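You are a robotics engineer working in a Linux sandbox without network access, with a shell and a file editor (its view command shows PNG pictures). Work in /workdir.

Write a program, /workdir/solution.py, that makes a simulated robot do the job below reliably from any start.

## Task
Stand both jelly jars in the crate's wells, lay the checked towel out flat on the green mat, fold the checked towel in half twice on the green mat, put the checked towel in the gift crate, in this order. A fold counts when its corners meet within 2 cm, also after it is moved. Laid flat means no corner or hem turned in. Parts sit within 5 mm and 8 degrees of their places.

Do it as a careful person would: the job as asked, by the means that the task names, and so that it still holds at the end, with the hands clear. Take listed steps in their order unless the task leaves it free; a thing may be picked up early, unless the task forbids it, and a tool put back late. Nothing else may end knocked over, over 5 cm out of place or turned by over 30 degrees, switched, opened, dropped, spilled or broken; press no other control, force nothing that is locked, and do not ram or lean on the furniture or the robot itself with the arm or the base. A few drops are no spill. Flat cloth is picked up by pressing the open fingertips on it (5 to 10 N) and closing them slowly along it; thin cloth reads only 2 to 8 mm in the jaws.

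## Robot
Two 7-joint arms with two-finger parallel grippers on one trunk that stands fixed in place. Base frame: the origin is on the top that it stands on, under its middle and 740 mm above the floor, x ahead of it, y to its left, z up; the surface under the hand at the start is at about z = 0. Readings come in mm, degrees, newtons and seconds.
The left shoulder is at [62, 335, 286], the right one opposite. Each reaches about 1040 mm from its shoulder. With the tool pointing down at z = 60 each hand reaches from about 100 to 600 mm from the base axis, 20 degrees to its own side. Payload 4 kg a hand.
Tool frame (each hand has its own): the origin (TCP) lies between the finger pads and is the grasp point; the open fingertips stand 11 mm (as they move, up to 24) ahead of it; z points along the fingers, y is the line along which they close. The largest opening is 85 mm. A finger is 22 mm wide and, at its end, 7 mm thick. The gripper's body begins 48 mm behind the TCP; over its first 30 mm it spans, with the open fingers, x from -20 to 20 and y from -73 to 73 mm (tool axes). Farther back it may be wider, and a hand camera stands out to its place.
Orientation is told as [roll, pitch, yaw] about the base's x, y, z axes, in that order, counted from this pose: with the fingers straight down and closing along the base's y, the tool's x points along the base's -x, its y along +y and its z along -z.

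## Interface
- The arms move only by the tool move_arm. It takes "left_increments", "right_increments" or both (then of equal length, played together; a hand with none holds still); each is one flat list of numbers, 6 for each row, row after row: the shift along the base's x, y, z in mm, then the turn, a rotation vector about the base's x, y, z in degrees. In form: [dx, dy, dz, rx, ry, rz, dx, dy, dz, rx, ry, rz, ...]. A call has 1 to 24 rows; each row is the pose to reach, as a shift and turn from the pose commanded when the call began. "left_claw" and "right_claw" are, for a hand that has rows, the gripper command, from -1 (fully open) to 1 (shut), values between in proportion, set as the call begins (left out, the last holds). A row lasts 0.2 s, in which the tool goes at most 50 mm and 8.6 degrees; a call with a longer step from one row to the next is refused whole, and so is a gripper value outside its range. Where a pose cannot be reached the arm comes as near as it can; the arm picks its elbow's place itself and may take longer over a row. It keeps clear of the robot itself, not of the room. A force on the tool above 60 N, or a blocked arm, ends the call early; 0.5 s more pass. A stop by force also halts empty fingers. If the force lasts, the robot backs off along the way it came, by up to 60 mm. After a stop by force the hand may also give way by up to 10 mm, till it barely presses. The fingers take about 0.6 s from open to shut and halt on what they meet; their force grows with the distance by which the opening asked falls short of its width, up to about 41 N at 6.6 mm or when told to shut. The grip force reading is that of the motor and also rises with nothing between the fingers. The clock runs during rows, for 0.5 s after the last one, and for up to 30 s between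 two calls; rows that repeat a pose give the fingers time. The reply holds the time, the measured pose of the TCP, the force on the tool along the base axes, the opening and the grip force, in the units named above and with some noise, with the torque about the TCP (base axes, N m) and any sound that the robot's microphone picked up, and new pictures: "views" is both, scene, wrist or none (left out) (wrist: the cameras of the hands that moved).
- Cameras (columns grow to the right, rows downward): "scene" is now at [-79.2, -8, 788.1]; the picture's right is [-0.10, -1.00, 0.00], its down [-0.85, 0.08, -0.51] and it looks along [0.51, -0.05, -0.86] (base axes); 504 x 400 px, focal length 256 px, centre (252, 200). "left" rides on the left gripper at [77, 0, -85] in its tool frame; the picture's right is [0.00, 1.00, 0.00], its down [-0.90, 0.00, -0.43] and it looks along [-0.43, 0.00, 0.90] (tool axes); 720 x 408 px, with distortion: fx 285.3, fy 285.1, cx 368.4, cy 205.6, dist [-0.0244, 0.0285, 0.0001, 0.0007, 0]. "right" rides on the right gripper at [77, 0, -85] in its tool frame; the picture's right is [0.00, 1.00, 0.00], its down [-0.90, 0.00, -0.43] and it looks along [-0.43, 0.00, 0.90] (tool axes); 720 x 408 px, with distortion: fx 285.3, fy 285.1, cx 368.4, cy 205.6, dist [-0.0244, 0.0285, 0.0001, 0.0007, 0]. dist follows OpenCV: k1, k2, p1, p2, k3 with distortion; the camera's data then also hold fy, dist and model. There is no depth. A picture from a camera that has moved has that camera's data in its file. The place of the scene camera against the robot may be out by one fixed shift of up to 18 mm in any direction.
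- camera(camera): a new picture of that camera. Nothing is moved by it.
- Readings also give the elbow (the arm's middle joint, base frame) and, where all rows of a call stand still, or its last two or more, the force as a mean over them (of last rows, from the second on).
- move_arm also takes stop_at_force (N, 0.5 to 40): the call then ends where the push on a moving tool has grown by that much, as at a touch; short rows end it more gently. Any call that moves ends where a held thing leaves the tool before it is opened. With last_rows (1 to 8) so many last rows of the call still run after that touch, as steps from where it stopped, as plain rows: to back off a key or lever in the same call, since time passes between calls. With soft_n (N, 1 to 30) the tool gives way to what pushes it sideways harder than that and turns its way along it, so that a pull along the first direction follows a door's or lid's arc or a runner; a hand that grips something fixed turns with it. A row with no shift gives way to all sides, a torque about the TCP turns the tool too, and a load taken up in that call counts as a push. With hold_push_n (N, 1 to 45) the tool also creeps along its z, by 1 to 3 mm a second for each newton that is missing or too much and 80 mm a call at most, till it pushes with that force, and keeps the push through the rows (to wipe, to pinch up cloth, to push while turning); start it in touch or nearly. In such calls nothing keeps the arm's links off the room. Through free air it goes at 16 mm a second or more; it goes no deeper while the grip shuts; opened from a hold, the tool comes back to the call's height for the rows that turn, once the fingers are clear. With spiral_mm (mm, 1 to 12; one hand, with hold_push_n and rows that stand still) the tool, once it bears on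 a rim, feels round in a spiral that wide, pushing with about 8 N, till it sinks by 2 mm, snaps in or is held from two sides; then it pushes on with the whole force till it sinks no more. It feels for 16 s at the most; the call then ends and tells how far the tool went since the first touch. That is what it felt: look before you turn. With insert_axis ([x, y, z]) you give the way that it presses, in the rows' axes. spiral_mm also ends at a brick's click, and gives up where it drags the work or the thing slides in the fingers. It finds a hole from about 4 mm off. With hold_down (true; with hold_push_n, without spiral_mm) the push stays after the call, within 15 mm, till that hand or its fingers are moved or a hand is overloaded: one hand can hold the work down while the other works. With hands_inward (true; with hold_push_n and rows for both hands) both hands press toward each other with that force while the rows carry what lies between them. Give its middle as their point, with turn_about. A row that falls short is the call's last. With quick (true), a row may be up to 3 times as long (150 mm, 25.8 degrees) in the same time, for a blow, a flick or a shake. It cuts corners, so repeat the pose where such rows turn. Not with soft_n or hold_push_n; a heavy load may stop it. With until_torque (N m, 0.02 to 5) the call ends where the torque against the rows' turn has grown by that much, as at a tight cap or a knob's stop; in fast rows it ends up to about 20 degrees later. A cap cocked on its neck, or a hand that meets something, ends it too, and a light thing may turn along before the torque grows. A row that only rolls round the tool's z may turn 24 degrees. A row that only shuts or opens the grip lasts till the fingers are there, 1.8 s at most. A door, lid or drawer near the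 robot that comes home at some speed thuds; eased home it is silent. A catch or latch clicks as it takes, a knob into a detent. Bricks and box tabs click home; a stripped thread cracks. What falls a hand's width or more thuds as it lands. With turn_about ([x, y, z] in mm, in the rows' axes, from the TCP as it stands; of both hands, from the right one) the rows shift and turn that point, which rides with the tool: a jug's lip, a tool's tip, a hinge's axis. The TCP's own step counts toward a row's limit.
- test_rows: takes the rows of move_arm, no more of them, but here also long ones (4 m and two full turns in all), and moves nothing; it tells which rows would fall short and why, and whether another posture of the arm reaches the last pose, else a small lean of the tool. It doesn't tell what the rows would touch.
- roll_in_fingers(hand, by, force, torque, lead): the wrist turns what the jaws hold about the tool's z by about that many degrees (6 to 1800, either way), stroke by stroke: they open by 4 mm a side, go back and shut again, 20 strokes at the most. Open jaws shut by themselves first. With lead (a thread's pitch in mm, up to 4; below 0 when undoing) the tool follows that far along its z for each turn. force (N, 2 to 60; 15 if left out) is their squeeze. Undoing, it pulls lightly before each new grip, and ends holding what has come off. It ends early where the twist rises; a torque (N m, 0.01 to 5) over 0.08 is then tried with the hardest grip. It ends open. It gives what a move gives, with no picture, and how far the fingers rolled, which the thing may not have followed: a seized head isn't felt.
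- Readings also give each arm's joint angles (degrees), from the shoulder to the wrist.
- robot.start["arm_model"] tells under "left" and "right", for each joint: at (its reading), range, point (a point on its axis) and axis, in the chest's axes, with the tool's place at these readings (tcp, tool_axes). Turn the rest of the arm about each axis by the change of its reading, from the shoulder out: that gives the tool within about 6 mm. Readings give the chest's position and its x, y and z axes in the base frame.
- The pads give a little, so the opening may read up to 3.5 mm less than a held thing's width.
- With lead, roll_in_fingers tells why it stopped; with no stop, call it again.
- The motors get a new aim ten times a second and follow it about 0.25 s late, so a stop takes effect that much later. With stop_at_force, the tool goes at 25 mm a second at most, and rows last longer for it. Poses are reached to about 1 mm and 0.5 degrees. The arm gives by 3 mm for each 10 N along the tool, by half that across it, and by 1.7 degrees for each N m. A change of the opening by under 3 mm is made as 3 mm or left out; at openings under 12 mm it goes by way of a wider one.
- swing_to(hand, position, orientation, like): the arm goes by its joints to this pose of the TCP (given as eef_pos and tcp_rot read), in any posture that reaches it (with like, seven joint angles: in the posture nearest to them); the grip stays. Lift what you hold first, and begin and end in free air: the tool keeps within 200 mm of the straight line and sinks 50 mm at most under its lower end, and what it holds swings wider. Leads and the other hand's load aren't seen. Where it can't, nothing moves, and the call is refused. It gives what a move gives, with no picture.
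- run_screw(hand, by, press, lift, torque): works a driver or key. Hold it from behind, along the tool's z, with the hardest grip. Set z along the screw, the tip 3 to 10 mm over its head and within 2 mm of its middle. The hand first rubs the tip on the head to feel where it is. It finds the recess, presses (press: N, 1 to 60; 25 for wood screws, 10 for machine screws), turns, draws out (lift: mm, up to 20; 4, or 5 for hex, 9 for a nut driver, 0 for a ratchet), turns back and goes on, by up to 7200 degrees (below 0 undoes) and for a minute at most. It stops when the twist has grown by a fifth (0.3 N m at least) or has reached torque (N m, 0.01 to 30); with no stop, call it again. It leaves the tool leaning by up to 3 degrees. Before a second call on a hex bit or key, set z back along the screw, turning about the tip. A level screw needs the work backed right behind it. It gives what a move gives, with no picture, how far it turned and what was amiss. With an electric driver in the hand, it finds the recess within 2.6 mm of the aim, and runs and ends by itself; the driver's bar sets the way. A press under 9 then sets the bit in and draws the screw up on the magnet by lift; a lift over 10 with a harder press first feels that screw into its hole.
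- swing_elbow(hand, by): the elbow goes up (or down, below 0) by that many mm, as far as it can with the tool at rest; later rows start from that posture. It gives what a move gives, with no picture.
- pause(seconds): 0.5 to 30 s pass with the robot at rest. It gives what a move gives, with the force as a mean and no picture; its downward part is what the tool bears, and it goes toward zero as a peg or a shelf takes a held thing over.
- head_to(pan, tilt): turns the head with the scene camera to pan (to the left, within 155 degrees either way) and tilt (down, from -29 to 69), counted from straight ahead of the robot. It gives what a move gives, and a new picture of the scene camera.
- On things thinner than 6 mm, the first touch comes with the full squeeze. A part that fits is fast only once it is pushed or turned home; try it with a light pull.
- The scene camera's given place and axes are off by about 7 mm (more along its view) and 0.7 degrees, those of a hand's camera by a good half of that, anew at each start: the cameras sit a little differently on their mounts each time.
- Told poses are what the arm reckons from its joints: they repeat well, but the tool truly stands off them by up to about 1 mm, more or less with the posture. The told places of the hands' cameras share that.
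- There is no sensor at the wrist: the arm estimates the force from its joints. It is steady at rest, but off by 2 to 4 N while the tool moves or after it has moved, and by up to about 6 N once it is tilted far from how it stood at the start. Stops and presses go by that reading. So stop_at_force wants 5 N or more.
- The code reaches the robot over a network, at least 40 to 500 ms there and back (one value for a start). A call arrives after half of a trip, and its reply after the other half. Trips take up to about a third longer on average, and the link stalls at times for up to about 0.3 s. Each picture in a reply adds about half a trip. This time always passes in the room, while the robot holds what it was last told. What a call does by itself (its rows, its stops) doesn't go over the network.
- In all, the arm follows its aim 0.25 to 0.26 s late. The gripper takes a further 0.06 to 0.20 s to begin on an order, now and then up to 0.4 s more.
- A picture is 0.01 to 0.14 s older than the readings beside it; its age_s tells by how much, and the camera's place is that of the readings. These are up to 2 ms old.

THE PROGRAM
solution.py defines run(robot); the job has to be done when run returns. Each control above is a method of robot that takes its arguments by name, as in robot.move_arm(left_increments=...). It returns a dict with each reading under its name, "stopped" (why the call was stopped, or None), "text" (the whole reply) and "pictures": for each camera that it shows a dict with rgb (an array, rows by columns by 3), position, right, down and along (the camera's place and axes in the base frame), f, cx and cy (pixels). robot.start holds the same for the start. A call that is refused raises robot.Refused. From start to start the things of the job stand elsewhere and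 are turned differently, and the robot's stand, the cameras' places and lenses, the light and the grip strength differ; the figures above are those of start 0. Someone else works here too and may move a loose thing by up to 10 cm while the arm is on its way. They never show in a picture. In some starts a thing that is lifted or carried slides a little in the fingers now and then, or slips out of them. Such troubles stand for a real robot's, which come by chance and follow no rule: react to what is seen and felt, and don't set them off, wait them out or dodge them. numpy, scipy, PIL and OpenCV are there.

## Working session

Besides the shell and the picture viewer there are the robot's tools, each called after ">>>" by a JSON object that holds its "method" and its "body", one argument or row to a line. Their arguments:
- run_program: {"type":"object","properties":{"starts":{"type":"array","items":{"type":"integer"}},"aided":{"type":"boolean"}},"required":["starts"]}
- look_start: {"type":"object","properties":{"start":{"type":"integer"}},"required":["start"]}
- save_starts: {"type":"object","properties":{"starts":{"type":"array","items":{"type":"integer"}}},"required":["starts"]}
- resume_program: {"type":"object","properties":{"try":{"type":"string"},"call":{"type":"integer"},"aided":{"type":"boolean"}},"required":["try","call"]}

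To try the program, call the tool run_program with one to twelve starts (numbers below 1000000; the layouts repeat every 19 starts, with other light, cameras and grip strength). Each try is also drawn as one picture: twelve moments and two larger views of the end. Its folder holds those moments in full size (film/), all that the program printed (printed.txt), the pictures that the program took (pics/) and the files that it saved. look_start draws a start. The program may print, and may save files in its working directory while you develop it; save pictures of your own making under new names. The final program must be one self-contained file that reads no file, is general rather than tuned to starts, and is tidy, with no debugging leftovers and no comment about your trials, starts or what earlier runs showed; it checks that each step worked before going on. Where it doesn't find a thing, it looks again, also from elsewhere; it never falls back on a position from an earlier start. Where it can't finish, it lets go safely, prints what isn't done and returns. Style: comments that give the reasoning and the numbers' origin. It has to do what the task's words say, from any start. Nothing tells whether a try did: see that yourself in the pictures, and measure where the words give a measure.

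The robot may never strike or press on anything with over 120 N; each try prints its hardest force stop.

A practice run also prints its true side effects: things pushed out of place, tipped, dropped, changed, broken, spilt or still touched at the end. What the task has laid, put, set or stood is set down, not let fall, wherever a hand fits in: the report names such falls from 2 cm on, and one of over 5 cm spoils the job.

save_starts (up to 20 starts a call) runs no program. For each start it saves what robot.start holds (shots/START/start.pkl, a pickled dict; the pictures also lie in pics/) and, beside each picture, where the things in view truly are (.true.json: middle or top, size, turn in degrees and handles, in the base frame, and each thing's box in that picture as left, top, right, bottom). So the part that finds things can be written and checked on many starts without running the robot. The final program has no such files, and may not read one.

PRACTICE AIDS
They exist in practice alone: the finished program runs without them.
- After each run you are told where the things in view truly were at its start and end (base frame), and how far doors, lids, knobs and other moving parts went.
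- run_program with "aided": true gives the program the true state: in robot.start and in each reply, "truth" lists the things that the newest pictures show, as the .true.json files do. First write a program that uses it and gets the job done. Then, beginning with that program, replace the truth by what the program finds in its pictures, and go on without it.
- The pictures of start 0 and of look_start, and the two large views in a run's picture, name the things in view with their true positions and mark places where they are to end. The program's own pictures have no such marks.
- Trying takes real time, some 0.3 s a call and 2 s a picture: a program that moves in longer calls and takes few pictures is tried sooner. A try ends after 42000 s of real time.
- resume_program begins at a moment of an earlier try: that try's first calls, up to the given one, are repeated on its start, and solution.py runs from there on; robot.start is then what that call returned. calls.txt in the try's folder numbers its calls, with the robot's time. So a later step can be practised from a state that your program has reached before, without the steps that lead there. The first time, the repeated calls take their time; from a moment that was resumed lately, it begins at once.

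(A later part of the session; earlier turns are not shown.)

```bash
cd /workdir; cat src/00_head.py src/10_view.py
```

```text
"""Stand two jars in the crate's wells, spread the towel on the mat, fold it twice
and lay it in the crate. Lengths are in mm, angles in degrees, all in the base frame."""

import itertools

import cv2
import numpy as np
from scipy import ndimage
from scipy.optimize import least_squares
from scipy.spatial.transform import Rotation


class Box:
    """A kind of rectangular thing: its size, and the mix in which it stands out
    from the grey table by at least twice `contrast`."""

    def __init__(self, size, height, mix, contrast):
        self.size, self.height, self.mix, self.contrast = np.array(size), height, mix, contrast


WORK_AREA = ((0, -750), (800, 600))
FINGER_SHADOWS = [np.array([
    (232, 242), (278, 242), (278, 305), (232, 400), (505, 400), (452, 305), (452, 242), (498, 242),
    (545, 305), (600, 322), (720, 385), (720, 408), (0, 408), (0, 385), (130, 322), (185, 305)])]
LABEL_RADIUS, LID_RADIUS = 21.0, 25.5

PERIOD = 36.0

HEM_PHASE = 13.7
TOWEL_LONG, TOWEL_SHORT = 436.0, 297.0

HANDS = ("left", "right")
SIDE = {"left": 1, "right": -1}
FINGERS_DOWN = np.diag([-1.0, 1, -1])
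FINGER = 23.0
WRIST = 310.0
CAMERA = np.array([77.0, 0, -85])
CAMERA_TILT = 25.5
NEAREST, FARTHEST = 272.0, 700.0
OPEN = 85.0
TRAVEL = 140.0

JAR_RADIUS, JAR_HEIGHT, JAR_GRASP = 28.0, 82.0, 41.0
CRATE_FLOOR = 5.0
WELLS = np.array([(136.5, -67), (136.5, 67)])
BAY_MIDDLE, BAY_SIZE = np.array([-34.0, 0]), np.array([267.0, 196])


class Setback(Exception):
    """A step did not come off; the message says what was seen or felt."""

# ---------------------------------------------------------------- pictures

def unit(v):
    v = np.asarray(v, float)
    return v / (np.linalg.norm(v, axis=-1, keepdims=True) + 1e-12)


def heading(degrees):
    return np.array([np.cos(np.radians(degrees)), np.sin(np.radians(degrees))])


def bearing(v):
    return np.degrees(np.arctan2(v[1], v[0]))


def left_of(v):
    return np.asarray(v)[..., ::-1] * [-1, 1]


def dist(a, b):
    return np.linalg.norm(np.subtract(a, b), axis=-1)


def at_height(xy, z):
    xy = np.asarray(xy, float)
    return np.concatenate([xy, np.broadcast_to(z, xy.shape[:-1])[..., None]], -1)


def placed(pose, local):
    """Table points from points in the frame of a thing at pose (x, y, turn)."""
    along = heading(pose[2])
    return pose[:2] + np.asarray(local, float) @ [along, left_of(along)]


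def local_to(pose, xy):
    along = heading(pose[2])
    return (np.asarray(xy, float) - pose[:2]) @ np.array([along, left_of(along)]).T


def wrapped(degrees, middle=0):
    return (degrees - middle + 180) % 360 - 180 + middle


def disc(radius):
    return cv2.getStructuringElement(cv2.MORPH_ELLIPSE, (2 * int(radius) + 1,) * 2)


def blur(image, sigma):
    return cv2.GaussianBlur(np.asarray(image, np.float32), (0, 0), sigma)


class View:
    """A picture and its camera. Colours are compared as logarithms of channel
    ratios, which shadows and exposure leave alone."""

    def __init__(self, picture, camera, mount=np.zeros(6)):
        self.camera = camera
        self.told_place = np.array(picture["position"], float)
        self.told_axes = np.array([picture[k] for k in ("right", "down", "along")], float)
        self.focal = np.array([picture["f"], picture.get("fy", picture["f"])])
        self.centre = np.array([picture["cx"], picture["cy"]])
        self.lens = list(picture.get("dist", [0.0] * 5))
        self.rgb = np.asarray(picture["rgb"], np.float32)
        self.clear = np.ones(self.rgb.shape[:2], np.float32)
        if camera != "scene":
            for finger in FINGER_SHADOWS:
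                cv2.fillPoly(self.clear, [finger], 0.0)
        self.set_mount(mount)

    def set_mount(self, mount):
        """Correct the told pose by a shift (mm) and turn (degrees) in camera axes."""
        self.place = self.told_place + mount[:3] @ self.told_axes
        self.axes = Rotation.from_rotvec(mount[3:], degrees=True).as_matrix() @ self.told_axes

    def pixels(self, points):
        ray = (points - self.place) @ self.axes.T
        x, y = np.moveaxis(ray[..., :2] / np.maximum(ray[..., 2:], 1.0), -1, 0)
        k1, k2, p1, p2, k3 = self.lens
        r = np.minimum(x * x + y * y, 4.0)
        radial = 1 + r * (k1 + r * (k2 + r * k3))
        return self.centre + self.focal * np.stack(
            [x * radial + 2 * p1 * x * y + p2 * (r + 2 * x * x),
             y * radial + 2 * p2 * x * y + p1 * (r + 2 * y * y)], -1)

    def sample(self, points):
        """The colours at a 2-D array of base points, and which of them are in sight."""
        uv = self.pixels(points).astype(np.float32)
        rgb = cv2.remap(self.rgb, uv, None, cv2.INTER_LINEAR, borderMode=cv2.BORDER_REPLICATE)
        return rgb, cv2.remap(self.clear, uv, None, cv2.INTER_LINEAR) > 0.99


def log_ratio(rgb, over, under):
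    # The offset keeps the grain of dark pixels from looking like colour.
    return np.log((rgb[..., over] + 6) / (rgb[..., under] + 6))


def share(rgb, mix):
    """A mix of the channels relative to the brightness."""
    return rgb @ np.float32(mix) / (rgb.mean(-1) + 6)


class Plan:
    """A view redrawn as seen from straight above on the plane at height z;
    columns run along x and rows along y."""

    def __init__(self, view, low, high, z, step):
        self.low, self.step = np.array(low, float), step
        xs, ys = (np.arange(a, b, step) for a, b in zip(low, high))
        self.xy = np.stack(np.meshgrid(xs, ys), -1)
        self.rgb, self.seen = view.sample(at_height(self.xy, z))

    def read(self, image, xy):
        index = (np.asarray(xy) - self.low) / self.step
        flat = ndimage.map_coordinates(np.asarray(image, np.float32),
                                       index.reshape(-1, 2).T[::-1], order=1)
        return flat.reshape(index.shape[:-1])

    def inside(self, pose, size):
        return (np.abs(local_to(pose, self.xy)) < np.asarray(size) / 2).all(-1)


# ---------------------------------------------------------------- mat, crate and jars

def find_box(view, kind):
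    """The rough pose of the mat or the crate: a patch of its size and colour
    with another colour all round it. None if there is none in the picture."""
    plan = Plan(view, *WORK_AREA, kind.height / 2, 5.0)
    tone = share(plan.rgb, kind.mix)
    vote = np.where(plan.seen, np.clip(tone / kind.contrast - 1, -1, 1), 0)
    reach = np.arange(-70, 71) * plan.step
    grid = np.stack(np.meshgrid(reach, reach), -1)
    best, pose = 0.8, None
    for turn in range(-45, 46, 5):
        out = np.abs(grid @ np.array([heading(turn), left_of(heading(turn))]).T) - kind.size / 2
        patch, border = out.max(-1) < 0, np.abs(out.max(-1) - 20) < 12
        score = cv2.filter2D(vote, -1, patch / patch.sum() - border / border.sum(),
                             borderType=cv2.BORDER_CONSTANT)
        if score.max() > best:
            best, pose = score.max(), np.r_[plan.xy.reshape(-1, 2)[score.argmax()], turn]
    return pose


def box_outline(kind):
    """Points along a box's upper outer edge in its own frame, and their outward normals."""
    points, normals = [], []
    for normal in np.array([[1.0, 0], [0, 1], [-1, 0], [0, -1]]):
        half = np.abs(left_of(normal)) @ kind.size / 2 - 12
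        run = np.arange(-half, half, 8.0)[:, None]
        points += list(normal * kind.size / 2 + run * left_of(normal))
        normals += [normal] * len(run)
    return np.array(points), np.array(normals)


def find_steps(view, mix, points, outward, z, reach, least):
    """How far along `outward` from each point a mix of the channels drops most
    steeply, and whether it drops there by the share `least` of the brightness."""
    offsets = np.arange(-reach - 4, reach + 4.1, 0.5)
    rgb, seen = view.sample(at_height(points[:, None] + offsets[:, None] * outward[:, None], z))
    level = ndimage.gaussian_filter1d(rgb @ np.float32(mix), 2, axis=1)
    drop = level[:, :-10] - level[:, 10:]
    # The centre of the slope, unlike its peak, stays put in a grainy picture.
    slope = np.maximum(-np.gradient(level, axis=1), 0) ** 2
    slope *= np.abs(np.arange(len(offsets)) - 5 - drop.argmax(1)[:, None]) <= 6
    good = seen.all(1) & (drop.max(1) > least * rgb.mean((1, 2)))
    return slope @ offsets / (slope.sum(1) + 1e-9), good


def fit_boxes(views, boxes, mounts=None):
    """Refine the poses in `boxes` (kind: pose) on their outlines in the views and,
    if `mounts` is given, the hand cameras' mounting errors with them: seen from
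    opposite sides, a mounting error shifts an outline in opposite directions.
    Returns for each box how many points fit to a pixel, in the direction that has fewer."""
    kinds, cameras = list(boxes), list(mounts or {})

    def unpack(x):
        for i, kind in enumerate(kinds):
            boxes[kind] = x[3 * i:3 * i + 3].copy()
        for camera, mount in zip(cameras, x[3 * len(kinds):].reshape(-1, 6)):
            mounts[camera] = mount.copy()
        for view in views:
            if view.camera in cameras:
                view.set_mount(mounts[view.camera])

    def misfits(x):
        unpack(x)
        return [((view.pixels(at_height(placed(boxes[kind], local), z)) - found) * across).sum(-1)
                for view, kind, local, z, found, across in edges]

    def residuals(x):
        # The cameras are told to within about 4 mm and 0.4 degrees.
        prior = x[3 * len(kinds):].reshape(-1, 6) / [3, 3, 5, 0.4, 0.4, 0.4]
        misfit = np.concatenate(misfits(x))
        return np.r_[misfit / (1 + (misfit / slack) ** 2) ** 0.35, prior.ravel()]

    x = np.concatenate([boxes[k] for k in kinds] + [mounts[c] for c in cameras])
    for reach, slack in ((22, 4.0), (8, 1.0), (4, 0.5)):
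        edges = []
        for view, kind in itertools.product(views, kinds):
            (local, normals), z = box_outline(kind), kind.height
            points = placed(boxes[kind], local)
            outward = placed(boxes[kind], normals) - boxes[kind][:2]
            shift, good = find_steps(view, kind.mix, points, outward, z, reach, kind.contrast)
            found = points + shift[:, None] * outward
            uv = view.pixels(at_height(found, z))
            across = left_of(unit(view.pixels(at_height(found + left_of(outward), z)) - uv))
            edges.append((view, kind, local[good], z, uv[good], across[good]))
        if sum(len(edge[2]) for edge in edges) < 20:
            return dict.fromkeys(kinds, 0)
        x = least_squares(residuals, x, x_scale="jac", max_nfev=15).x
    fitting = {kind: np.zeros(2) for kind in kinds}
    for (_, kind, local, *_), misfit in zip(edges, misfits(x)):
        fitting[kind] += (np.abs(local[np.abs(misfit) < 1]) == kind.size / 2).sum(0)
    return {kind: counts.min() for kind, counts in fitting.items()}


def find_lids(view, low, high, z):
    """The centres of the jar lids at height z: a white label in a gold ring. Glare
    can bleach part of the ring, and there the white ends at the lid's edge instead."""
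    plan = Plan(view, low, high, z, 2.0)
    yellow = share(plan.rgb, (0.5, 0.5, -1))
    x, y = np.meshgrid(*[np.arange(-15, 16) * plan.step] * 2)
    radius, sector = np.hypot(x, y), (np.arctan2(y, x) / np.pi * 4) // 1 % 8
    gold = []
    for k in range(8):
        ring = (sector == k) & (radius > LABEL_RADIUS) & (radius < LID_RADIUS)
        label = (sector == k) & (np.abs(radius - LABEL_RADIUS + 6) < 3)
        gold.append(cv2.filter2D(yellow, -1, ring / ring.sum() - label / label.sum()))
    gold = np.sort(gold, 0)
    score = np.minimum(gold, 0.4).mean(0) * (gold[0] > -0.1)
    score *= cv2.erode(plan.seen.astype(np.uint8), disc(13))
    spokes = heading(np.arange(0, 360, 7.5)).T
    nudges = np.stack(np.meshgrid(*[np.arange(-6, 6.1, 0.25)] * 2), -1).reshape(-1, 1, 2)
    lids = []
    for centre in plan.xy[(score > 0.12) & (score == cv2.dilate(score, disc(15)))]:
        for _ in range(2):
            start = centre + (LABEL_RADIUS + 2) * spokes
            shift, good = find_steps(view, (-0.2, 0, 1), start, spokes, z, 5, 0.1)
            radii = dist(start + shift[:, None] * spokes, centre + nudges)
            off = np.minimum(np.abs(radii - LABEL_RADIUS), np.abs(radii - LID_RADIUS) + 0.2)
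            best = (np.minimum(off, 1.5) ** 2 * good).sum(1).argmin()
            centre = centre + nudges[best, 0]
        if (good & (off[best] < 1.2)).mean() > 0.65 and all(dist(centre, c) > 30 for c in lids):
            lids.append(centre)
    return lids
```

```bash
cd /workdir; cat src/15_kinds.py src/20_towel.py
```

```text
MAT = Box((390.0, 540.0), 2.0, (-0.6, 1, -0.4), 0.1)
CRATE = Box((347.0, 208.0), 40.0, (1, 0, -1), 0.3)
# ---------------------------------------------------------------- the towel

class Towel:
    """The towel's outline in one view, and which stretches of it are hems."""

    STEP = 2.0  # spacing of the outline's points

    def __init__(self, view, centre, z, keep_out=()):
        plan = self.plan = Plan(view, np.subtract(centre, (400, 420)), np.add(centre, (400, 420)),
                                z, 1.25)
        self.dye = blur(log_ratio(plan.rgb, 0, 2), 0.8)
        self.mask = self.segment(keep_out)
        self.area = self.mask.sum() * plan.step ** 2
        if self.area > 0:
            self.trace()

    def segment(self, keep_out):
        """The dark checks show as dots of dye that nothing else on the table has.
        All three shades are equally bright in the red channel, so the region is
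        grown from the dots up to the strongest edge in that channel."""
        plan, px = self.plan, 1 / self.plan.step
        free = plan.seen.copy()
        for pose, size in keep_out:
            free &= ~plan.inside(pose, size)
        yellow = blur(log_ratio(plan.rgb, 1, 2), 2 * px)
        dots = cv2.morphologyEx(yellow, cv2.MORPH_TOPHAT, disc(15 * px)) > 0.25
        dots &= free & (log_ratio(plan.rgb, 0, 1) > 0.2) & (plan.rgb[..., 0] > 60)
        dots = cv2.morphologyEx(dots.astype(np.uint8), cv2.MORPH_OPEN, disc(2 * px))
        groups, count = ndimage.label(ndimage.distance_transform_edt(1 - dots) < 24 * px)
        if dots.sum() < 600 * px * px:
            return np.zeros_like(free)
        sizes = [ndimage.label(dots * (groups == k + 1))[1] for k in range(count)]
        dots = dots * (groups == np.argmax(sizes) + 1)
        away = ndimage.distance_transform_edt(1 - dots) * plan.step
        red = blur(plan.rgb[..., 0], 1)
        bright = red / (blur(red * dots, 20 * px) / (blur(dots, 20 * px) + 1e-6) + 1)
        green = blur(share(plan.rgb, MAT.mix), 1) > MAT.contrast
        grey = (away > 35) & (away < 80) & free & ~green
        cast = np.percentile(self.dye[grey], 30) if grey.sum() > 500 else 0.0
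        warm = (self.dye > cast + 0.3) & (bright > 0.7) & (away < 28) & ~green & free
        cool = (self.dye < cast + 0.08) & (bright < 0.9)
        seeds = np.zeros(free.shape, np.int32)
        seeds[cv2.erode((green | cool | (bright < 0.4)).astype(np.uint8), disc(1)) > 0] = 1
        seeds[(away > 34) | ~free] = 1
        seeds[cv2.erode(warm.astype(np.uint8), disc(2)) > 0] = 2
        grown = cv2.watershed(np.repeat(red.astype(np.uint8)[..., None], 3, -1), seeds) == 2
        grown = cv2.morphologyEx(grown.astype(np.uint8), cv2.MORPH_CLOSE, disc(3))
        parts, count = ndimage.label(cv2.morphologyEx(grown, cv2.MORPH_OPEN, disc(2)))
        if count == 0:
            return np.zeros_like(free)
        return ndimage.binary_fill_holes(parts == np.bincount(parts.ravel())[1:].argmax() + 1)

    def trace(self):
        plan = self.plan
        contour = max(cv2.findContours(self.mask.astype(np.uint8), cv2.RETR_EXTERNAL,
                                       cv2.CHAIN_APPROX_NONE)[0], key=len)
        if cv2.contourArea(contour, True) < 0:
            contour = contour[::-1]
        line = ndimage.gaussian_filter1d(plan.low + contour[:, 0] * plan.step, 1.5, 0, mode="wrap")
        along = np.r_[0, np.cumsum(dist(line, np.roll(line, -1, 0)))]
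        even = np.arange(0, along[-1], self.STEP)
        line = np.stack([np.interp(even, along[:-1], c, period=along[-1]) for c in line.T], -1)
        self.tangent = unit(np.roll(line, -6, 0) - np.roll(line, 6, 0))
        inward = left_of(self.tangent)
        # The mask ends one pixel short of the edge.
        self.line = line - plan.step * inward
        self.cut = plan.read(plan.seen, self.line - 5 * inward) < 0.5

        # Beside a hem the stripes run parallel to the outline, and a dyed stripe
        # begins right at the hem or half a period in. Folds cut the checks anywhere.
        depth = np.arange(3, 3 + PERIOD, 1.5)
        strip = np.minimum(plan.read(self.dye, self.line[:, None] + depth[:, None] * inward[:, None]), 1.6)
        strip -= strip.mean(1, keepdims=True)
        span = int(PERIOD / self.STEP)
        wave = ndimage.uniform_filter1d(strip @ np.exp(-2j * np.pi * depth / PERIOD), span, mode="wrap")
        power = ndimage.uniform_filter1d((strip ** 2).sum(1), span, mode="wrap")
        wave *= np.exp(2j * np.pi * HEM_PHASE / PERIOD) / np.sqrt(power * len(depth) / 2 + 1e-6)
        self.hem = np.where(self.cut, 0, wave.real - 0.5 * np.sign(wave.real) * np.minimum(
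            np.abs(wave.imag), 2 * np.abs(wave.real)))

    def stretch(self, index, start, end):
        """Indices of the outline from `start` to `end` mm past a point (before it if negative)."""
        steps = np.arange(abs(start), abs(end), self.STEP) / self.STEP
        return (index + np.sign(end) * steps).astype(int) % len(self.line)

    def tips(self):
        """The places where the outline turns outward sharply."""
        line = self.line
        back, on = unit(np.roll(line, 12, 0) - line), unit(np.roll(line, -12, 0) - line)
        turn = np.degrees(np.arctan2((left_of(-back) * on).sum(1), (-back * on).sum(1)))
        peaks = (turn > 35) & (turn == ndimage.maximum_filter1d(turn, 35, mode="wrap"))
        found = [self.tip_at(i) for i in np.flatnonzero(peaks) if not self.cut[i]]
        found.sort(key=lambda tip: -tip.quality)
        return [tip for i, tip in enumerate(found)
                if all(dist(tip.point, better.point) > 30 for better in found[:i])]

    def tip_at(self, index):
        """A tip is a corner of the towel where two hems meet at a right angle. The
        hems are also tried further out, past a curled or turned-in end."""
        point = self.line[index]
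        near = self.plan.xy[self.mask]
        tip = Tip(point, unit(near[dist(near, point) < 55].mean(0) - point))
        for start, end, worth in ((10, 64, 1.0), (35, 95, 0.8), (60, 120, 0.6)):
            sides = [self.stretch(index, sign * start, sign * end) for sign in (1, -1)]
            lines = [fit_line(self.line[side]) for side in sides]
            hems = np.array([direction for _, direction in lines])
            hemlike = min(abs(self.hem[side[7:]].mean()) for side in sides)
            if hemlike < 0.55 or left_of(hems[0]) @ hems[1] < np.cos(np.radians(20)):
                continue
            corner = crossing(*lines)
            gap = dist(self.line, corner).min()
            quality = worth * np.clip((40 - gap) / 34, 0, 1)
            if quality > tip.quality:
                tip = Tip(corner, unit(hems.sum(0)), hems, quality, gap)
        return tip

    def hem_between(self, a, b):
        """How much of the straight way from a to b has a hem beside it."""
        along = unit(b - a)
        local = (self.line - a) @ np.array([along, left_of(along)]).T
        beside = (local[:, 0] > 0) & (local[:, 0] < dist(a, b)) & (np.abs(local[:, 1]) < 35)
        beside &= np.abs(self.tangent @ along) > 0.9
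        return abs(self.hem[beside & (np.abs(self.hem) > 0.55)].sum()) * self.STEP

    def quad(self):
        """The corners of the four straight sides that fit the outline best, in the
        order near right, far right, far left, near left."""
        corners = cv2.boxPoints(cv2.minAreaRect(self.line.astype(np.float32))).astype(float)
        middle = corners.mean(0)
        corners = np.array(sorted(corners, key=lambda c: bearing(c - middle)))
        for band in (25, 8):
            lines = []
            for a, b in zip(corners, np.roll(corners, -1, 0)):
                along = unit(b - a)
                local = (self.line - a) @ np.array([along, left_of(along)]).T
                side = (np.abs(local[:, 1]) < band) & (self.tangent @ along > 0.8)
                lines.append(fit_line(self.line[side]) if side.sum() > 10 else (a, along))
            corners = np.array([crossing(lines[i - 1], lines[i]) for i in range(4)])
        return corners

    def depth(self, xy):
        """How far inside the outline a point lies."""
        return cv2.pointPolygonTest(self.line.astype(np.float32), tuple(map(float, xy)), True)


class Tip:
    """A point of the outline; `quality` runs from 0 for a mere fold to 1 for a
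    corner of the towel that lies flat, and `gap` is how much of a corner is missing."""

    def __init__(self, point, inward, hems=(), quality=0.0, gap=0.0):
        self.point, self.inward, self.hems, self.quality, self.gap = point, inward, hems, quality, gap

    def hem_towards(self, other):
        """The hem that runs from this corner to another point, if one does."""
        along = unit(other.point - self.point)
        return next((hem for hem in self.hems if hem @ along > np.cos(np.radians(20))), None)


def fit_line(points):
    """A point on the line through the points and its direction, from first to last."""
    fit = cv2.fitLine(points.astype(np.float32), cv2.DIST_L1, 0, 0.01, 0.01).ravel().astype(float)
    return fit[2:], fit[:2] * (1 if fit[:2] @ (points[-1] - points[0]) >= 0 else -1)


def crossing(first, second):
    (a, u), (b, v) = first, second
    return a + u * ((b - a) @ left_of(v)) / (u @ left_of(v) + 1e-9)


def ranked_pairs(towel):
    """Pairs of tips to hold the towel up by, the most promising first.

    Held by two corners of a hem it hangs flat. Held by one corner and a point
    on one of its hems, that corner's other hem hangs straight and offers two
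    corners next time. Held by any two far points, it trails a corner."""
    pairs = []
    for a, b in itertools.combinations(towel.tips(), 2):
        span = dist(a.point, b.point)
        ends = [p.quality * (p.hem_towards(q) is not None) for p, q in ((a, b), (b, a))]
        if span > TOWEL_LONG + 25:
            ends = [0, 0]
        whole = [abs(span - side) < 35 for side in (TOWEL_LONG, TOWEL_SHORT)]
        score = 0.5 * span + 0.3 * towel.hem_between(a.point, b.point) + 400 * max(ends)
        score += min(ends) * (600 if whole[0] else 500 if whole[1] else 100)
        if span > 170:
            pairs.append((score, a, b))
    return sorted(pairs, key=lambda pair: -pair[0])
```

```bash
cd /workdir; cat src/30_arms.py src/40_bench.py
```

```text
# ---------------------------------------------------------------- moving the arms

def hand_pose(xy, z, yaw, lean=(0, 0)):
    """A pose is the place of the shut fingertips, the hand's yaw, and how far the
    wrist leans from upright towards x and y. The fingers close across the yaw's heading."""
    return np.array([xy[0], xy[1], z, yaw, lean[0], lean[1]], float)


def shifted(pose, by=(0, 0), z=None):
    return hand_pose(pose[:2] + by, pose[2] if z is None else z, pose[3], pose[4:])


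def tool_frame(pose):
    lean = Rotation.from_rotvec([-pose[5], pose[4], 0], degrees=True)
    axes = (lean * Rotation.from_euler("z", pose[3], degrees=True)).as_matrix() @ FINGERS_DOWN
    return pose[:3] - FINGER * axes[:, 2], axes


def camera_pose(xy, z, yaw, pitch):
    """The pose that puts a hand's camera at a place; at CAMERA_TILT it looks straight down."""
    pose = hand_pose((0, 0), 0, yaw, pitch * heading(yaw))
    tcp, axes = tool_frame(pose)
    pose[:3] = np.r_[xy, z] - tcp - axes @ CAMERA
    return pose


def wrist_offset(hand, pose):
    """The way from the shoulder to the wrist, whose length the elbow limits."""
    lean = np.radians(np.hypot(*pose[4:]))
    up = np.r_[np.sin(lean) * unit(pose[4:]), np.cos(lean)]
    return pose[:3] + (FINGER + WRIST) * up - (62, 335 * SIDE[hand], 286)


def in_reach(hand, pose, margin=6):
    span = np.linalg.norm(wrist_offset(hand, pose))
    return NEAREST + margin < span < FARTHEST - margin


def leaned_into_reach(hand, pose):
    pose = pose.copy()
    while not in_reach(hand, pose, 0) and np.hypot(*pose[4:]) < 55:
        offset = wrist_offset(hand, pose)
        step = unit(offset[:2]) * (0.5 if np.linalg.norm(offset) < 2 * NEAREST else -0.5)
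        pose[4:] += step
        if step @ offset[:2] < 0 and np.linalg.norm(offset[:2]) < 50:
            break
    return pose


def level_pose(hand, xy, z, yaw):
    """The most upright pose in reach that keeps both fingertips level, or None.
    Leaning far towards the camera's side would lower the camera onto the table."""
    for lean in sorted(range(-24, 46), key=abs):
        pose = hand_pose(xy, z, yaw, lean * heading(yaw))
        if in_reach(hand, pose):
            return pose
    return None


def subdivided(ways, step, turn):
    """Waypoints (hands by points by 6) with points put in between, in step for all hands."""
    points = [ways[:, 0]]
    for a, b in zip(np.moveaxis(ways[:, :-1], 1, 0), np.moveaxis(ways[:, 1:], 1, 0)):
        angle = np.abs(b[:, 3] - a[:, 3]) + dist(a[:, 4:], b[:, 4:])
        count = int(max(dist(a[:, :3], b[:, :3]).max() / step, angle.max() / turn)) + 1
        points += list(np.linspace(a, b, count + 1)[1:])
    return np.stack(points, 1)


def increments(frames, origin):
    return [float(v) for tcp, axes in frames for v in np.r_[
        tcp - origin[0], Rotation.from_matrix(axes @ origin[1].T).as_rotvec(degrees=True)]]


class Arms:
    """Moves the hands along paths: a dict that gives a list of poses for each hand."""

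    def __init__(self, robot):
        self.robot, self.reading = robot, robot.start

    def frame(self, hand):
        turn = Rotation.from_euler("xyz", self.reading[hand + "_tcp_rot"], degrees=True)
        return np.array(self.reading[hand + "_eef_pos"], float), turn.as_matrix() @ FINGERS_DOWN

    def pose(self, hand):
        tcp, axes = self.frame(hand)
        tip, up = tcp + FINGER * axes[:, 2], -axes[:, 2]
        lean = unit(up[:2]) * np.degrees(np.arccos(min(up[2], 1)))
        upright = Rotation.from_rotvec([lean[1], -lean[0], 0], degrees=True).apply(-axes[:, 0])
        return hand_pose(tip, tip[2], wrapped(bearing(upright), 130 * SIDE[hand]), lean)

    def width(self, hand):
        return self.reading[hand + "_grip_width"]

    def rows(self, paths, step, turn):
        """The poses of each hand row by row, leaned where the arm needs it."""
        count = max(map(len, paths.values())) + 1
        ways = [[self.pose(hand), *path] for hand, path in paths.items()]
        ways = subdivided(np.array([way + way[-1:] * (count - len(way)) for way in ways]), step, turn)
        for hand, way in zip(paths, ways):
            way[1:] = np.reshape([leaned_into_reach(hand, pose) for pose in way[1:]], (-1, 6))
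        return dict(zip(paths, subdivided(ways, step, turn)[:, 1:]))

    def can_follow(self, paths):
        step = 120
        while max(map(len, (rows := self.rows(paths, step, step / 2)).values())) > 24:
            step *= 1.3
        try:
            reply = self.robot.test_rows(**{
                hand + "_increments": increments(map(tool_frame, way), self.frame(hand))
                for hand, way in rows.items()})
        except self.robot.Refused:
            return False
        return "fall short" not in reply["text"]

    def move(self, paths, openings=None, step=45, rest=0, views=None, **options):
        """Follow the paths, at most `step` mm a row, then stand for `rest` rows. The
        openings are set at the outset. Returns False where a guarded move is stopped."""
        rows = self.rows({hand: path or [self.pose(hand)] for hand, path in paths.items()}, step, 8.2)
        frames = {hand: [tool_frame(pose) for pose in [*way, *way[-1:].repeat(rest, 0)]]
                  for hand, way in rows.items()}
        origins = {hand: self.frame(hand) for hand in paths}
        for hand, opening in (openings or {}).items():
            options[hand + "_claw"] = 1 - 2 * opening / OPEN
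        count = max(map(len, frames.values()))
        for first in range(0, count, 24):
            for hand, way in frames.items():
                options[hand + "_increments"] = increments(way[first:first + 24], origins[hand])
                origins[hand] = way[first:first + 24][-1]
            if views and first + 24 >= count:
                options["views"] = views
            self.reading = self.robot.move_arm(**options)
            if self.reading["stopped"]:
                if "stop_at_force" in options:
                    return False
                raise Setback(self.reading["stopped"])
        if "hold_push_n" not in options:
            for hand, way in rows.items():
                # The first move after a press ends a few mm off in height.
                if (np.abs(self.pose(hand) - way[-1]) > (8, 8, 15, 6, 6, 6)).any():
                    raise Setback(f"the {hand} hand fell short")
        return True

    def over(self, poses):
        """Paths that rise clear of jars and cloth, cross over and come down to the poses."""
        paths = {}
        for hand, pose in poses.items():
            here = self.pose(hand)
            paths[hand] = [shifted(p, z=max(p[2], TRAVEL)) for p in (here, pose)] + [pose]
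        return paths


# ---------------------------------------------------------------- looking around

class Bench:
    """What is known of the table: the poses of mat and crate and the cameras' errors."""

    def __init__(self, arms):
        self.arms = arms
        self.mounts = {hand: np.zeros(6) for hand in HANDS}
        self.boxes = {}

    @property
    def mat(self):
        return self.boxes[MAT]

    @property
    def crate(self):
        return self.boxes[CRATE]

    def view(self, camera):
        return View(self.arms.reading["pictures"][camera], camera, self.mounts.get(camera, np.zeros(6)))

    def look(self, poses):
        self.arms.move(self.arms.over(poses), dict.fromkeys(poses, OPEN), rest=1, views="wrist")
        return {hand: self.view(hand) for hand in poses}

    def parked(self, hand):
        """A pose high over the hand's own side, out of the other one's way and sight."""
        y = self.mat[1] + 130 if MAT in self.boxes else 0
        return hand_pose((420, y + 290 * SIDE[hand]), 260, 90 * SIDE[hand])

    def search(self, hand):
        """Views of a hand's half of the table from ever new places."""
        other, = set(HANDS) - {hand}
        for x, y in ((330, 280), (540, 280), (540, 40), (330, 40), (330, 480), (520, 480)):
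            eye = camera_pose((x, y * SIDE[hand]), 430, 90 * SIDE[hand], 10)
            yield self.look({hand: eye, other: self.parked(other)})[hand]

    def find(self, kind, views, hand):
        """Take a box's pose from the first view in which its outline fits, looking on if need be."""
        for view in itertools.chain(views, self.search(hand)):
            if kind in self.boxes and self.refit(kind, self.boxes[kind], view):
                return
            if self.refit(kind, find_box(view, kind), view):
                return
        raise Setback("the mat or the crate is nowhere to be seen")

    def refit(self, kind, guess, view):
        # Outline points are 8 mm apart, so this asks for 10 cm of edge in each direction.
        fresh = {kind: guess}
        if guess is None or fit_boxes([view], fresh)[kind] < 12:
            return False
        self.boxes.update(fresh)
        return True

    def survey(self):
        """Find mat and crate, then see each from the opposite side to correct the cameras."""
        views = self.look({hand: camera_pose((390, 270 * SIDE[hand]), 470, 0, 22) for hand in HANDS})
        self.find(MAT, [views["right"], views["left"]], "right")
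        self.find(CRATE, [views["left"], views["right"]], "left")
        again = self.look({"left": camera_pose(self.crate[:2] + (150, 10), 380, 180, 8),
                           "right": camera_pose(self.mat[:2] + (170, -60), 380, -180, 8)})
        fitting = fit_boxes([*views.values(), *again.values()], self.boxes, self.mounts)
        note("survey", list(fitting.values()), self.mat, self.crate, self.mounts)

    def clear_of_crate(self, pose):
        """Whether fingertips, gripper body and camera stay off the crate and its jars."""
        tcp, axes = tool_frame(pose)
        hull = [(0, y, FINGER) for y in (-30, 30)] + [(0, y, -48) for y in (-73, 73)]
        hull += [(CAMERA[0] + 15, y, CAMERA[2] + 15) for y in (-45, 0, 45)]
        points = tcp + np.array(hull) @ axes.T
        local = local_to(self.crate, points[:, :2])
        on_crate = (np.abs(local) < CRATE.size / 2 + 18).all(1) & (points[:, 2] < CRATE.height + 12)
        on_jar = (dist(local[:, None], WELLS).min(1) < JAR_RADIUS + 25) & (points[:, 2] < JAR_HEIGHT + 20)
        return not (on_crate | on_jar).any()

    def framing(self, hand, points):
        """The lowest camera pose that shows the points between the picture's top and the fingers."""
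        options = []
        for turn, pitch in itertools.product((0, 90, 180), (26, 20, 12, 4, -4)):
            yaw = turn * SIDE[hand]
            local = local_to(np.array([0, 0, yaw]), points)
            low, high = local.min(0), local.max(0)
            top, bottom = np.tan(np.radians(np.array([-34, 6.5]) + CAMERA_TILT - pitch))
            height = max((high - low)[0] / (bottom - top), (high - low)[1] / 2.1, 340)
            place = placed(np.array([0, 0, yaw]), (low[0] - top * height, (low + high)[1] / 2))
            pose = camera_pose(place, height, yaw, pitch)
            cost = height + 0.4 * abs(yaw - self.arms.pose(hand)[3]) + 1.5 * (26 - pitch)
            cramped = wrist_offset(hand, pose)[0] < 80 or not in_reach(hand, pose)
            options.append((cost + 1000 * cramped, len(options), pose))
        for _, _, pose in sorted(options):
            if self.arms.can_follow(self.arms.over({hand: pose, "left": self.parked("left")})):
                return pose
        raise Setback("no camera can be brought over the towel")

    def towel_in(self, view, centre, z):
        return Towel(view, centre, z, [(self.crate, CRATE.size + 24)])

    def look_at_towel(self, expected, z=3.0):
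        """The towel, whole, where the points `expected` say or wherever else it lies."""
        elsewhere = self.search("right")
        for _ in range(8):
            if expected is None:
                view, centre = next(elsewhere, None), self.mat[:2] + (150, 0)
                if view is None:
                    break
            else:
                view = self.look({"right": self.framing("right", expected),
                                  "left": self.parked("left")})["right"]
                centre = np.mean(expected, 0)
            towel = self.towel_in(view, centre, z)
            if towel.area < 0.05 * TOWEL_LONG * TOWEL_SHORT:
                expected = None
            elif towel.cut.any() or expected is None:
                beyond = towel.line - left_of(towel.tangent) * np.where(towel.cut, 70, 25)[:, None]
                expected = beyond
            else:
                return towel
        raise Setback("the towel is nowhere to be seen whole")
```

```bash
cd /workdir; cat src/50_jars.py src/70_run.py
```

```text
# ---------------------------------------------------------------- the jars

class Jars:
    """Stands the jars in the wells with the left hand."""

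    def __init__(self, bench):
        self.bench, self.arms = bench, bench.arms

    def lids_in(self, view, z=JAR_HEIGHT):
        return find_lids(view, *WORK_AREA, z)

    def take_stock(self):
        """The numbers of the wells that have no jar in them, and the loose jars' places."""
        bench = self.bench
        eye = camera_pose(placed(bench.crate, (150, 60)), 420, 180, 12)
        views = bench.look({"left": eye, "right": bench.parked("right")})
        bench.find(CRATE, [views["left"]], "left")
        wells = placed(bench.crate, WELLS)
        seated = self.lids_in(views["left"], JAR_HEIGHT + CRATE_FLOOR)
        # A jar has 3 mm of play in its well; one that stands on the rim seems far further off.
        empty = [i for i, well in enumerate(wells) if all(dist(well, lid) > 7 for lid in seated)]
        filled = np.delete(wells, empty, 0)
        loose = []
        for view in itertools.chain([views["left"]], bench.search("left") if empty else []):
            loose += [lid for lid in self.lids_in(view)
                      if all(dist(lid, known) > 30 for known in [*filled, *loose])]
            if len(loose) >= len(empty):
                break
        return empty, loose

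    def stand_both(self):
        for _ in range(7):
            empty, loose = self.take_stock()
            if not empty:
                return
            if not loose:
                break
            wells = placed(self.bench.crate, WELLS)
            jar = min(loose, key=lambda place: dist(place, wells[empty[0]]))
            others = [p for p in loose if p is not jar] + list(np.delete(wells, empty, 0))
            try:
                self.pick(jar, others)
                self.seat(empty[0], others)
            except Setback as setback:
                print("Trying a jar again:", setback)
                self.arms.move({"left": []}, {"left": OPEN}, rest=3)
        raise Setback("a jar is not in its well")

    def grasp_pose(self, jar, others):
        """The hand faces the shoulder unless that brings a finger close to another jar."""
        facing = 180 + bearing(jar - (62, 335))
        options = []
        for yaw in (facing + np.array([0, -30, 30, -60, 60, -90, 90])).clip(40, 250):
            pose = level_pose("left", jar, JAR_GRASP, yaw)
            fingers = jar + np.outer([-55, 55], left_of(heading(yaw)))
            room = min([dist(fingers, other).min() for other in others] + [JAR_RADIUS + 35])
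            if pose is not None:
                # It is the pads, not the leaning fingers' tips, that go round the jar's axis.
                pose[:2] += jar - tool_frame(pose)[0][:2]
                options.append((np.hypot(*pose[4:]) / 4 - room, len(options), pose))
        if not options:
            raise Setback("a jar is out of reach")
        return min(options)[2]

    def pick(self, jar, others):
        arms = self.arms
        height = 160
        for _ in range(8):
            pose = self.grasp_pose(jar, others)
            way = [shifted(pose, z=height)]
            arms.move(arms.over({"left": way[0]}) if height > 100 else {"left": way},
                      {"left": OPEN}, rest=1, views="wrist")
            lids = [lid for lid in self.lids_in(self.bench.view("left")) if dist(lid, jar) < 125
                    and all(dist(lid, other) > 25 for other in others)]
            if not lids:
                if height > 160:
                    break
                height = 260
                continue
            lid = min(lids, key=lambda place: dist(place, jar))
            moved, jar = dist(lid, jar), lid
            if height < 100 and moved < 8:
                pose = self.grasp_pose(jar, others)
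                if not arms.move({"left": [shifted(pose, z=height - 4), pose]}, stop_at_force=12):
                    raise Setback("the fingers met something on the way down")
                arms.move({"left": []}, {"left": 0}, rest=3)
                return self.check_grip()
            # The open tips stand 12 mm short of the shut ones, so 16 mm over the lid.
            height = JAR_HEIGHT + 4 if moved < 25 else 160
        raise Setback("the jar is not where it was seen")

    def check_grip(self):
        if abs(self.arms.width("left") - 2 * JAR_RADIUS) > 6:
            raise Setback("the jar is not between the fingers")

    def seat(self, number, others):
        arms, bench = self.arms, self.bench
        start = arms.pose("left")
        well = placed(bench.crate, WELLS[number])
        way = np.linspace(start[:2], well, 40)
        crowded = any(dist(way, other).min() < 100 for other in others)
        clearance = (JAR_HEIGHT + CRATE_FLOOR if crowded else CRATE.height) + 14

        def above(well, z):
            # The lean is kept, in the hand's own frame, so that the jar stays upright.
            turn = 180 + bench.crate[2] - start[3]
            pivot = np.array([0, 0, turn])
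            grip = placed(pivot, start[:2] - tool_frame(start)[0][:2])
            return hand_pose(well + grip, start[2] + z, start[3] + turn, placed(pivot, start[4:]))

        arms.move({"left": [shifted(start, z=start[2] + clearance)]}, step=30)
        self.check_grip()
        arms.move({"left": [above(well, clearance)]})
        for attempt in range(3):
            arms.move({"left": [above(well, CRATE.height + 12)]}, rest=1, views="wrist")
            self.check_grip()
            view, tcp = bench.view("left"), arms.frame("left")[0]
            fresh = {CRATE: bench.crate.copy()}
            if fit_boxes([view], fresh)[CRATE] < 7:
                fresh[CRATE] = find_box(self.head_view(), CRATE)
                if fresh[CRATE] is not None and dist(fresh[CRATE][:2], bench.crate[:2]) > 20:
                    bench.boxes.update(fresh)
                    well = placed(bench.crate, WELLS[number])
                    arms.move({"left": [above(well, clearance)]})
                    continue
            else:
                bench.boxes.update(fresh)
            held = find_lids(view, tcp[:2] - 60, tcp[:2] + 60, JAR_HEIGHT + CRATE.height + 12)
            slip = held[0] - tcp[:2] if held else np.zeros(2)
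            slip = heading(180 + bench.crate[2]) * (slip @ heading(180 + bench.crate[2]))
            note("seat", number, "crate", bench.crate, "held", held and held[0] - tcp[:2])
            well = placed(bench.crate, WELLS[number])
            aim = well - (slip if np.linalg.norm(slip) > 1.5 else 0)
            arms.move({"left": [above(aim, CRATE.height + 9), above(aim, CRATE_FLOOR - 8)]},
                      step=8, stop_at_force=8)
            if arms.pose("left")[2] - start[2] > CRATE.height - 8:
                arms.move({"left": []}, hold_push_n=8, spiral_mm=8, rest=3, insert_axis=[0, 0, -1])
            if arms.pose("left")[2] - start[2] < CRATE.height - 10:
                arms.move({"left": []}, {"left": 76}, rest=2)
                arms.move({"left": [shifted(arms.pose("left"), z=TRAVEL)]})
                return
        # Rather than drop the jar, stand it back where it came from.
        arms.move({"left": [above(well, clearance), shifted(start, z=start[2] + clearance)]})
        arms.move({"left": [shifted(start, z=start[2] - 4)]}, step=8, stop_at_force=8)
        raise Setback("the jar does not go into its well")

    def head_view(self):
        self.arms.reading = self.arms.robot.camera(camera="scene")
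        return self.bench.view("scene")


PRESS, TAUT = 7, 7
FOLD_MIDDLE = 8.0
V = {"grip": (21, 21, 45, 32, None), "fold grip": (21, 21, 45, 32, None), "over": 0, "spin": 0,
     "release z": 7, "release w": 24, "second grip": (55, 26, 90, 40, None), "second over": 0,
     "stow grip": (60, 26, 90, 40, None), "fold slack": 40, "lays": 7}
DEV_VIEWS = DEV_SCENE = None


def note(*words):
    pass


def run(robot):
    arms = Arms(robot)
    bench = Bench(arms)
    cloth = Cloth(bench)
    try:
        bench.survey()
        Jars(bench).stand_both()
        expected = placed(bench.mat, [(x, y) for x in (110, 460) for y in (-250, 130)])
        towel = cloth.spread(expected)
        towel = cloth.fold_lengthwise(towel)
        towel = cloth.fold_across(towel)
        cloth.stow(towel)
    except Setback as setback:
        print("Not done:", setback)
        cloth.let_go()
```

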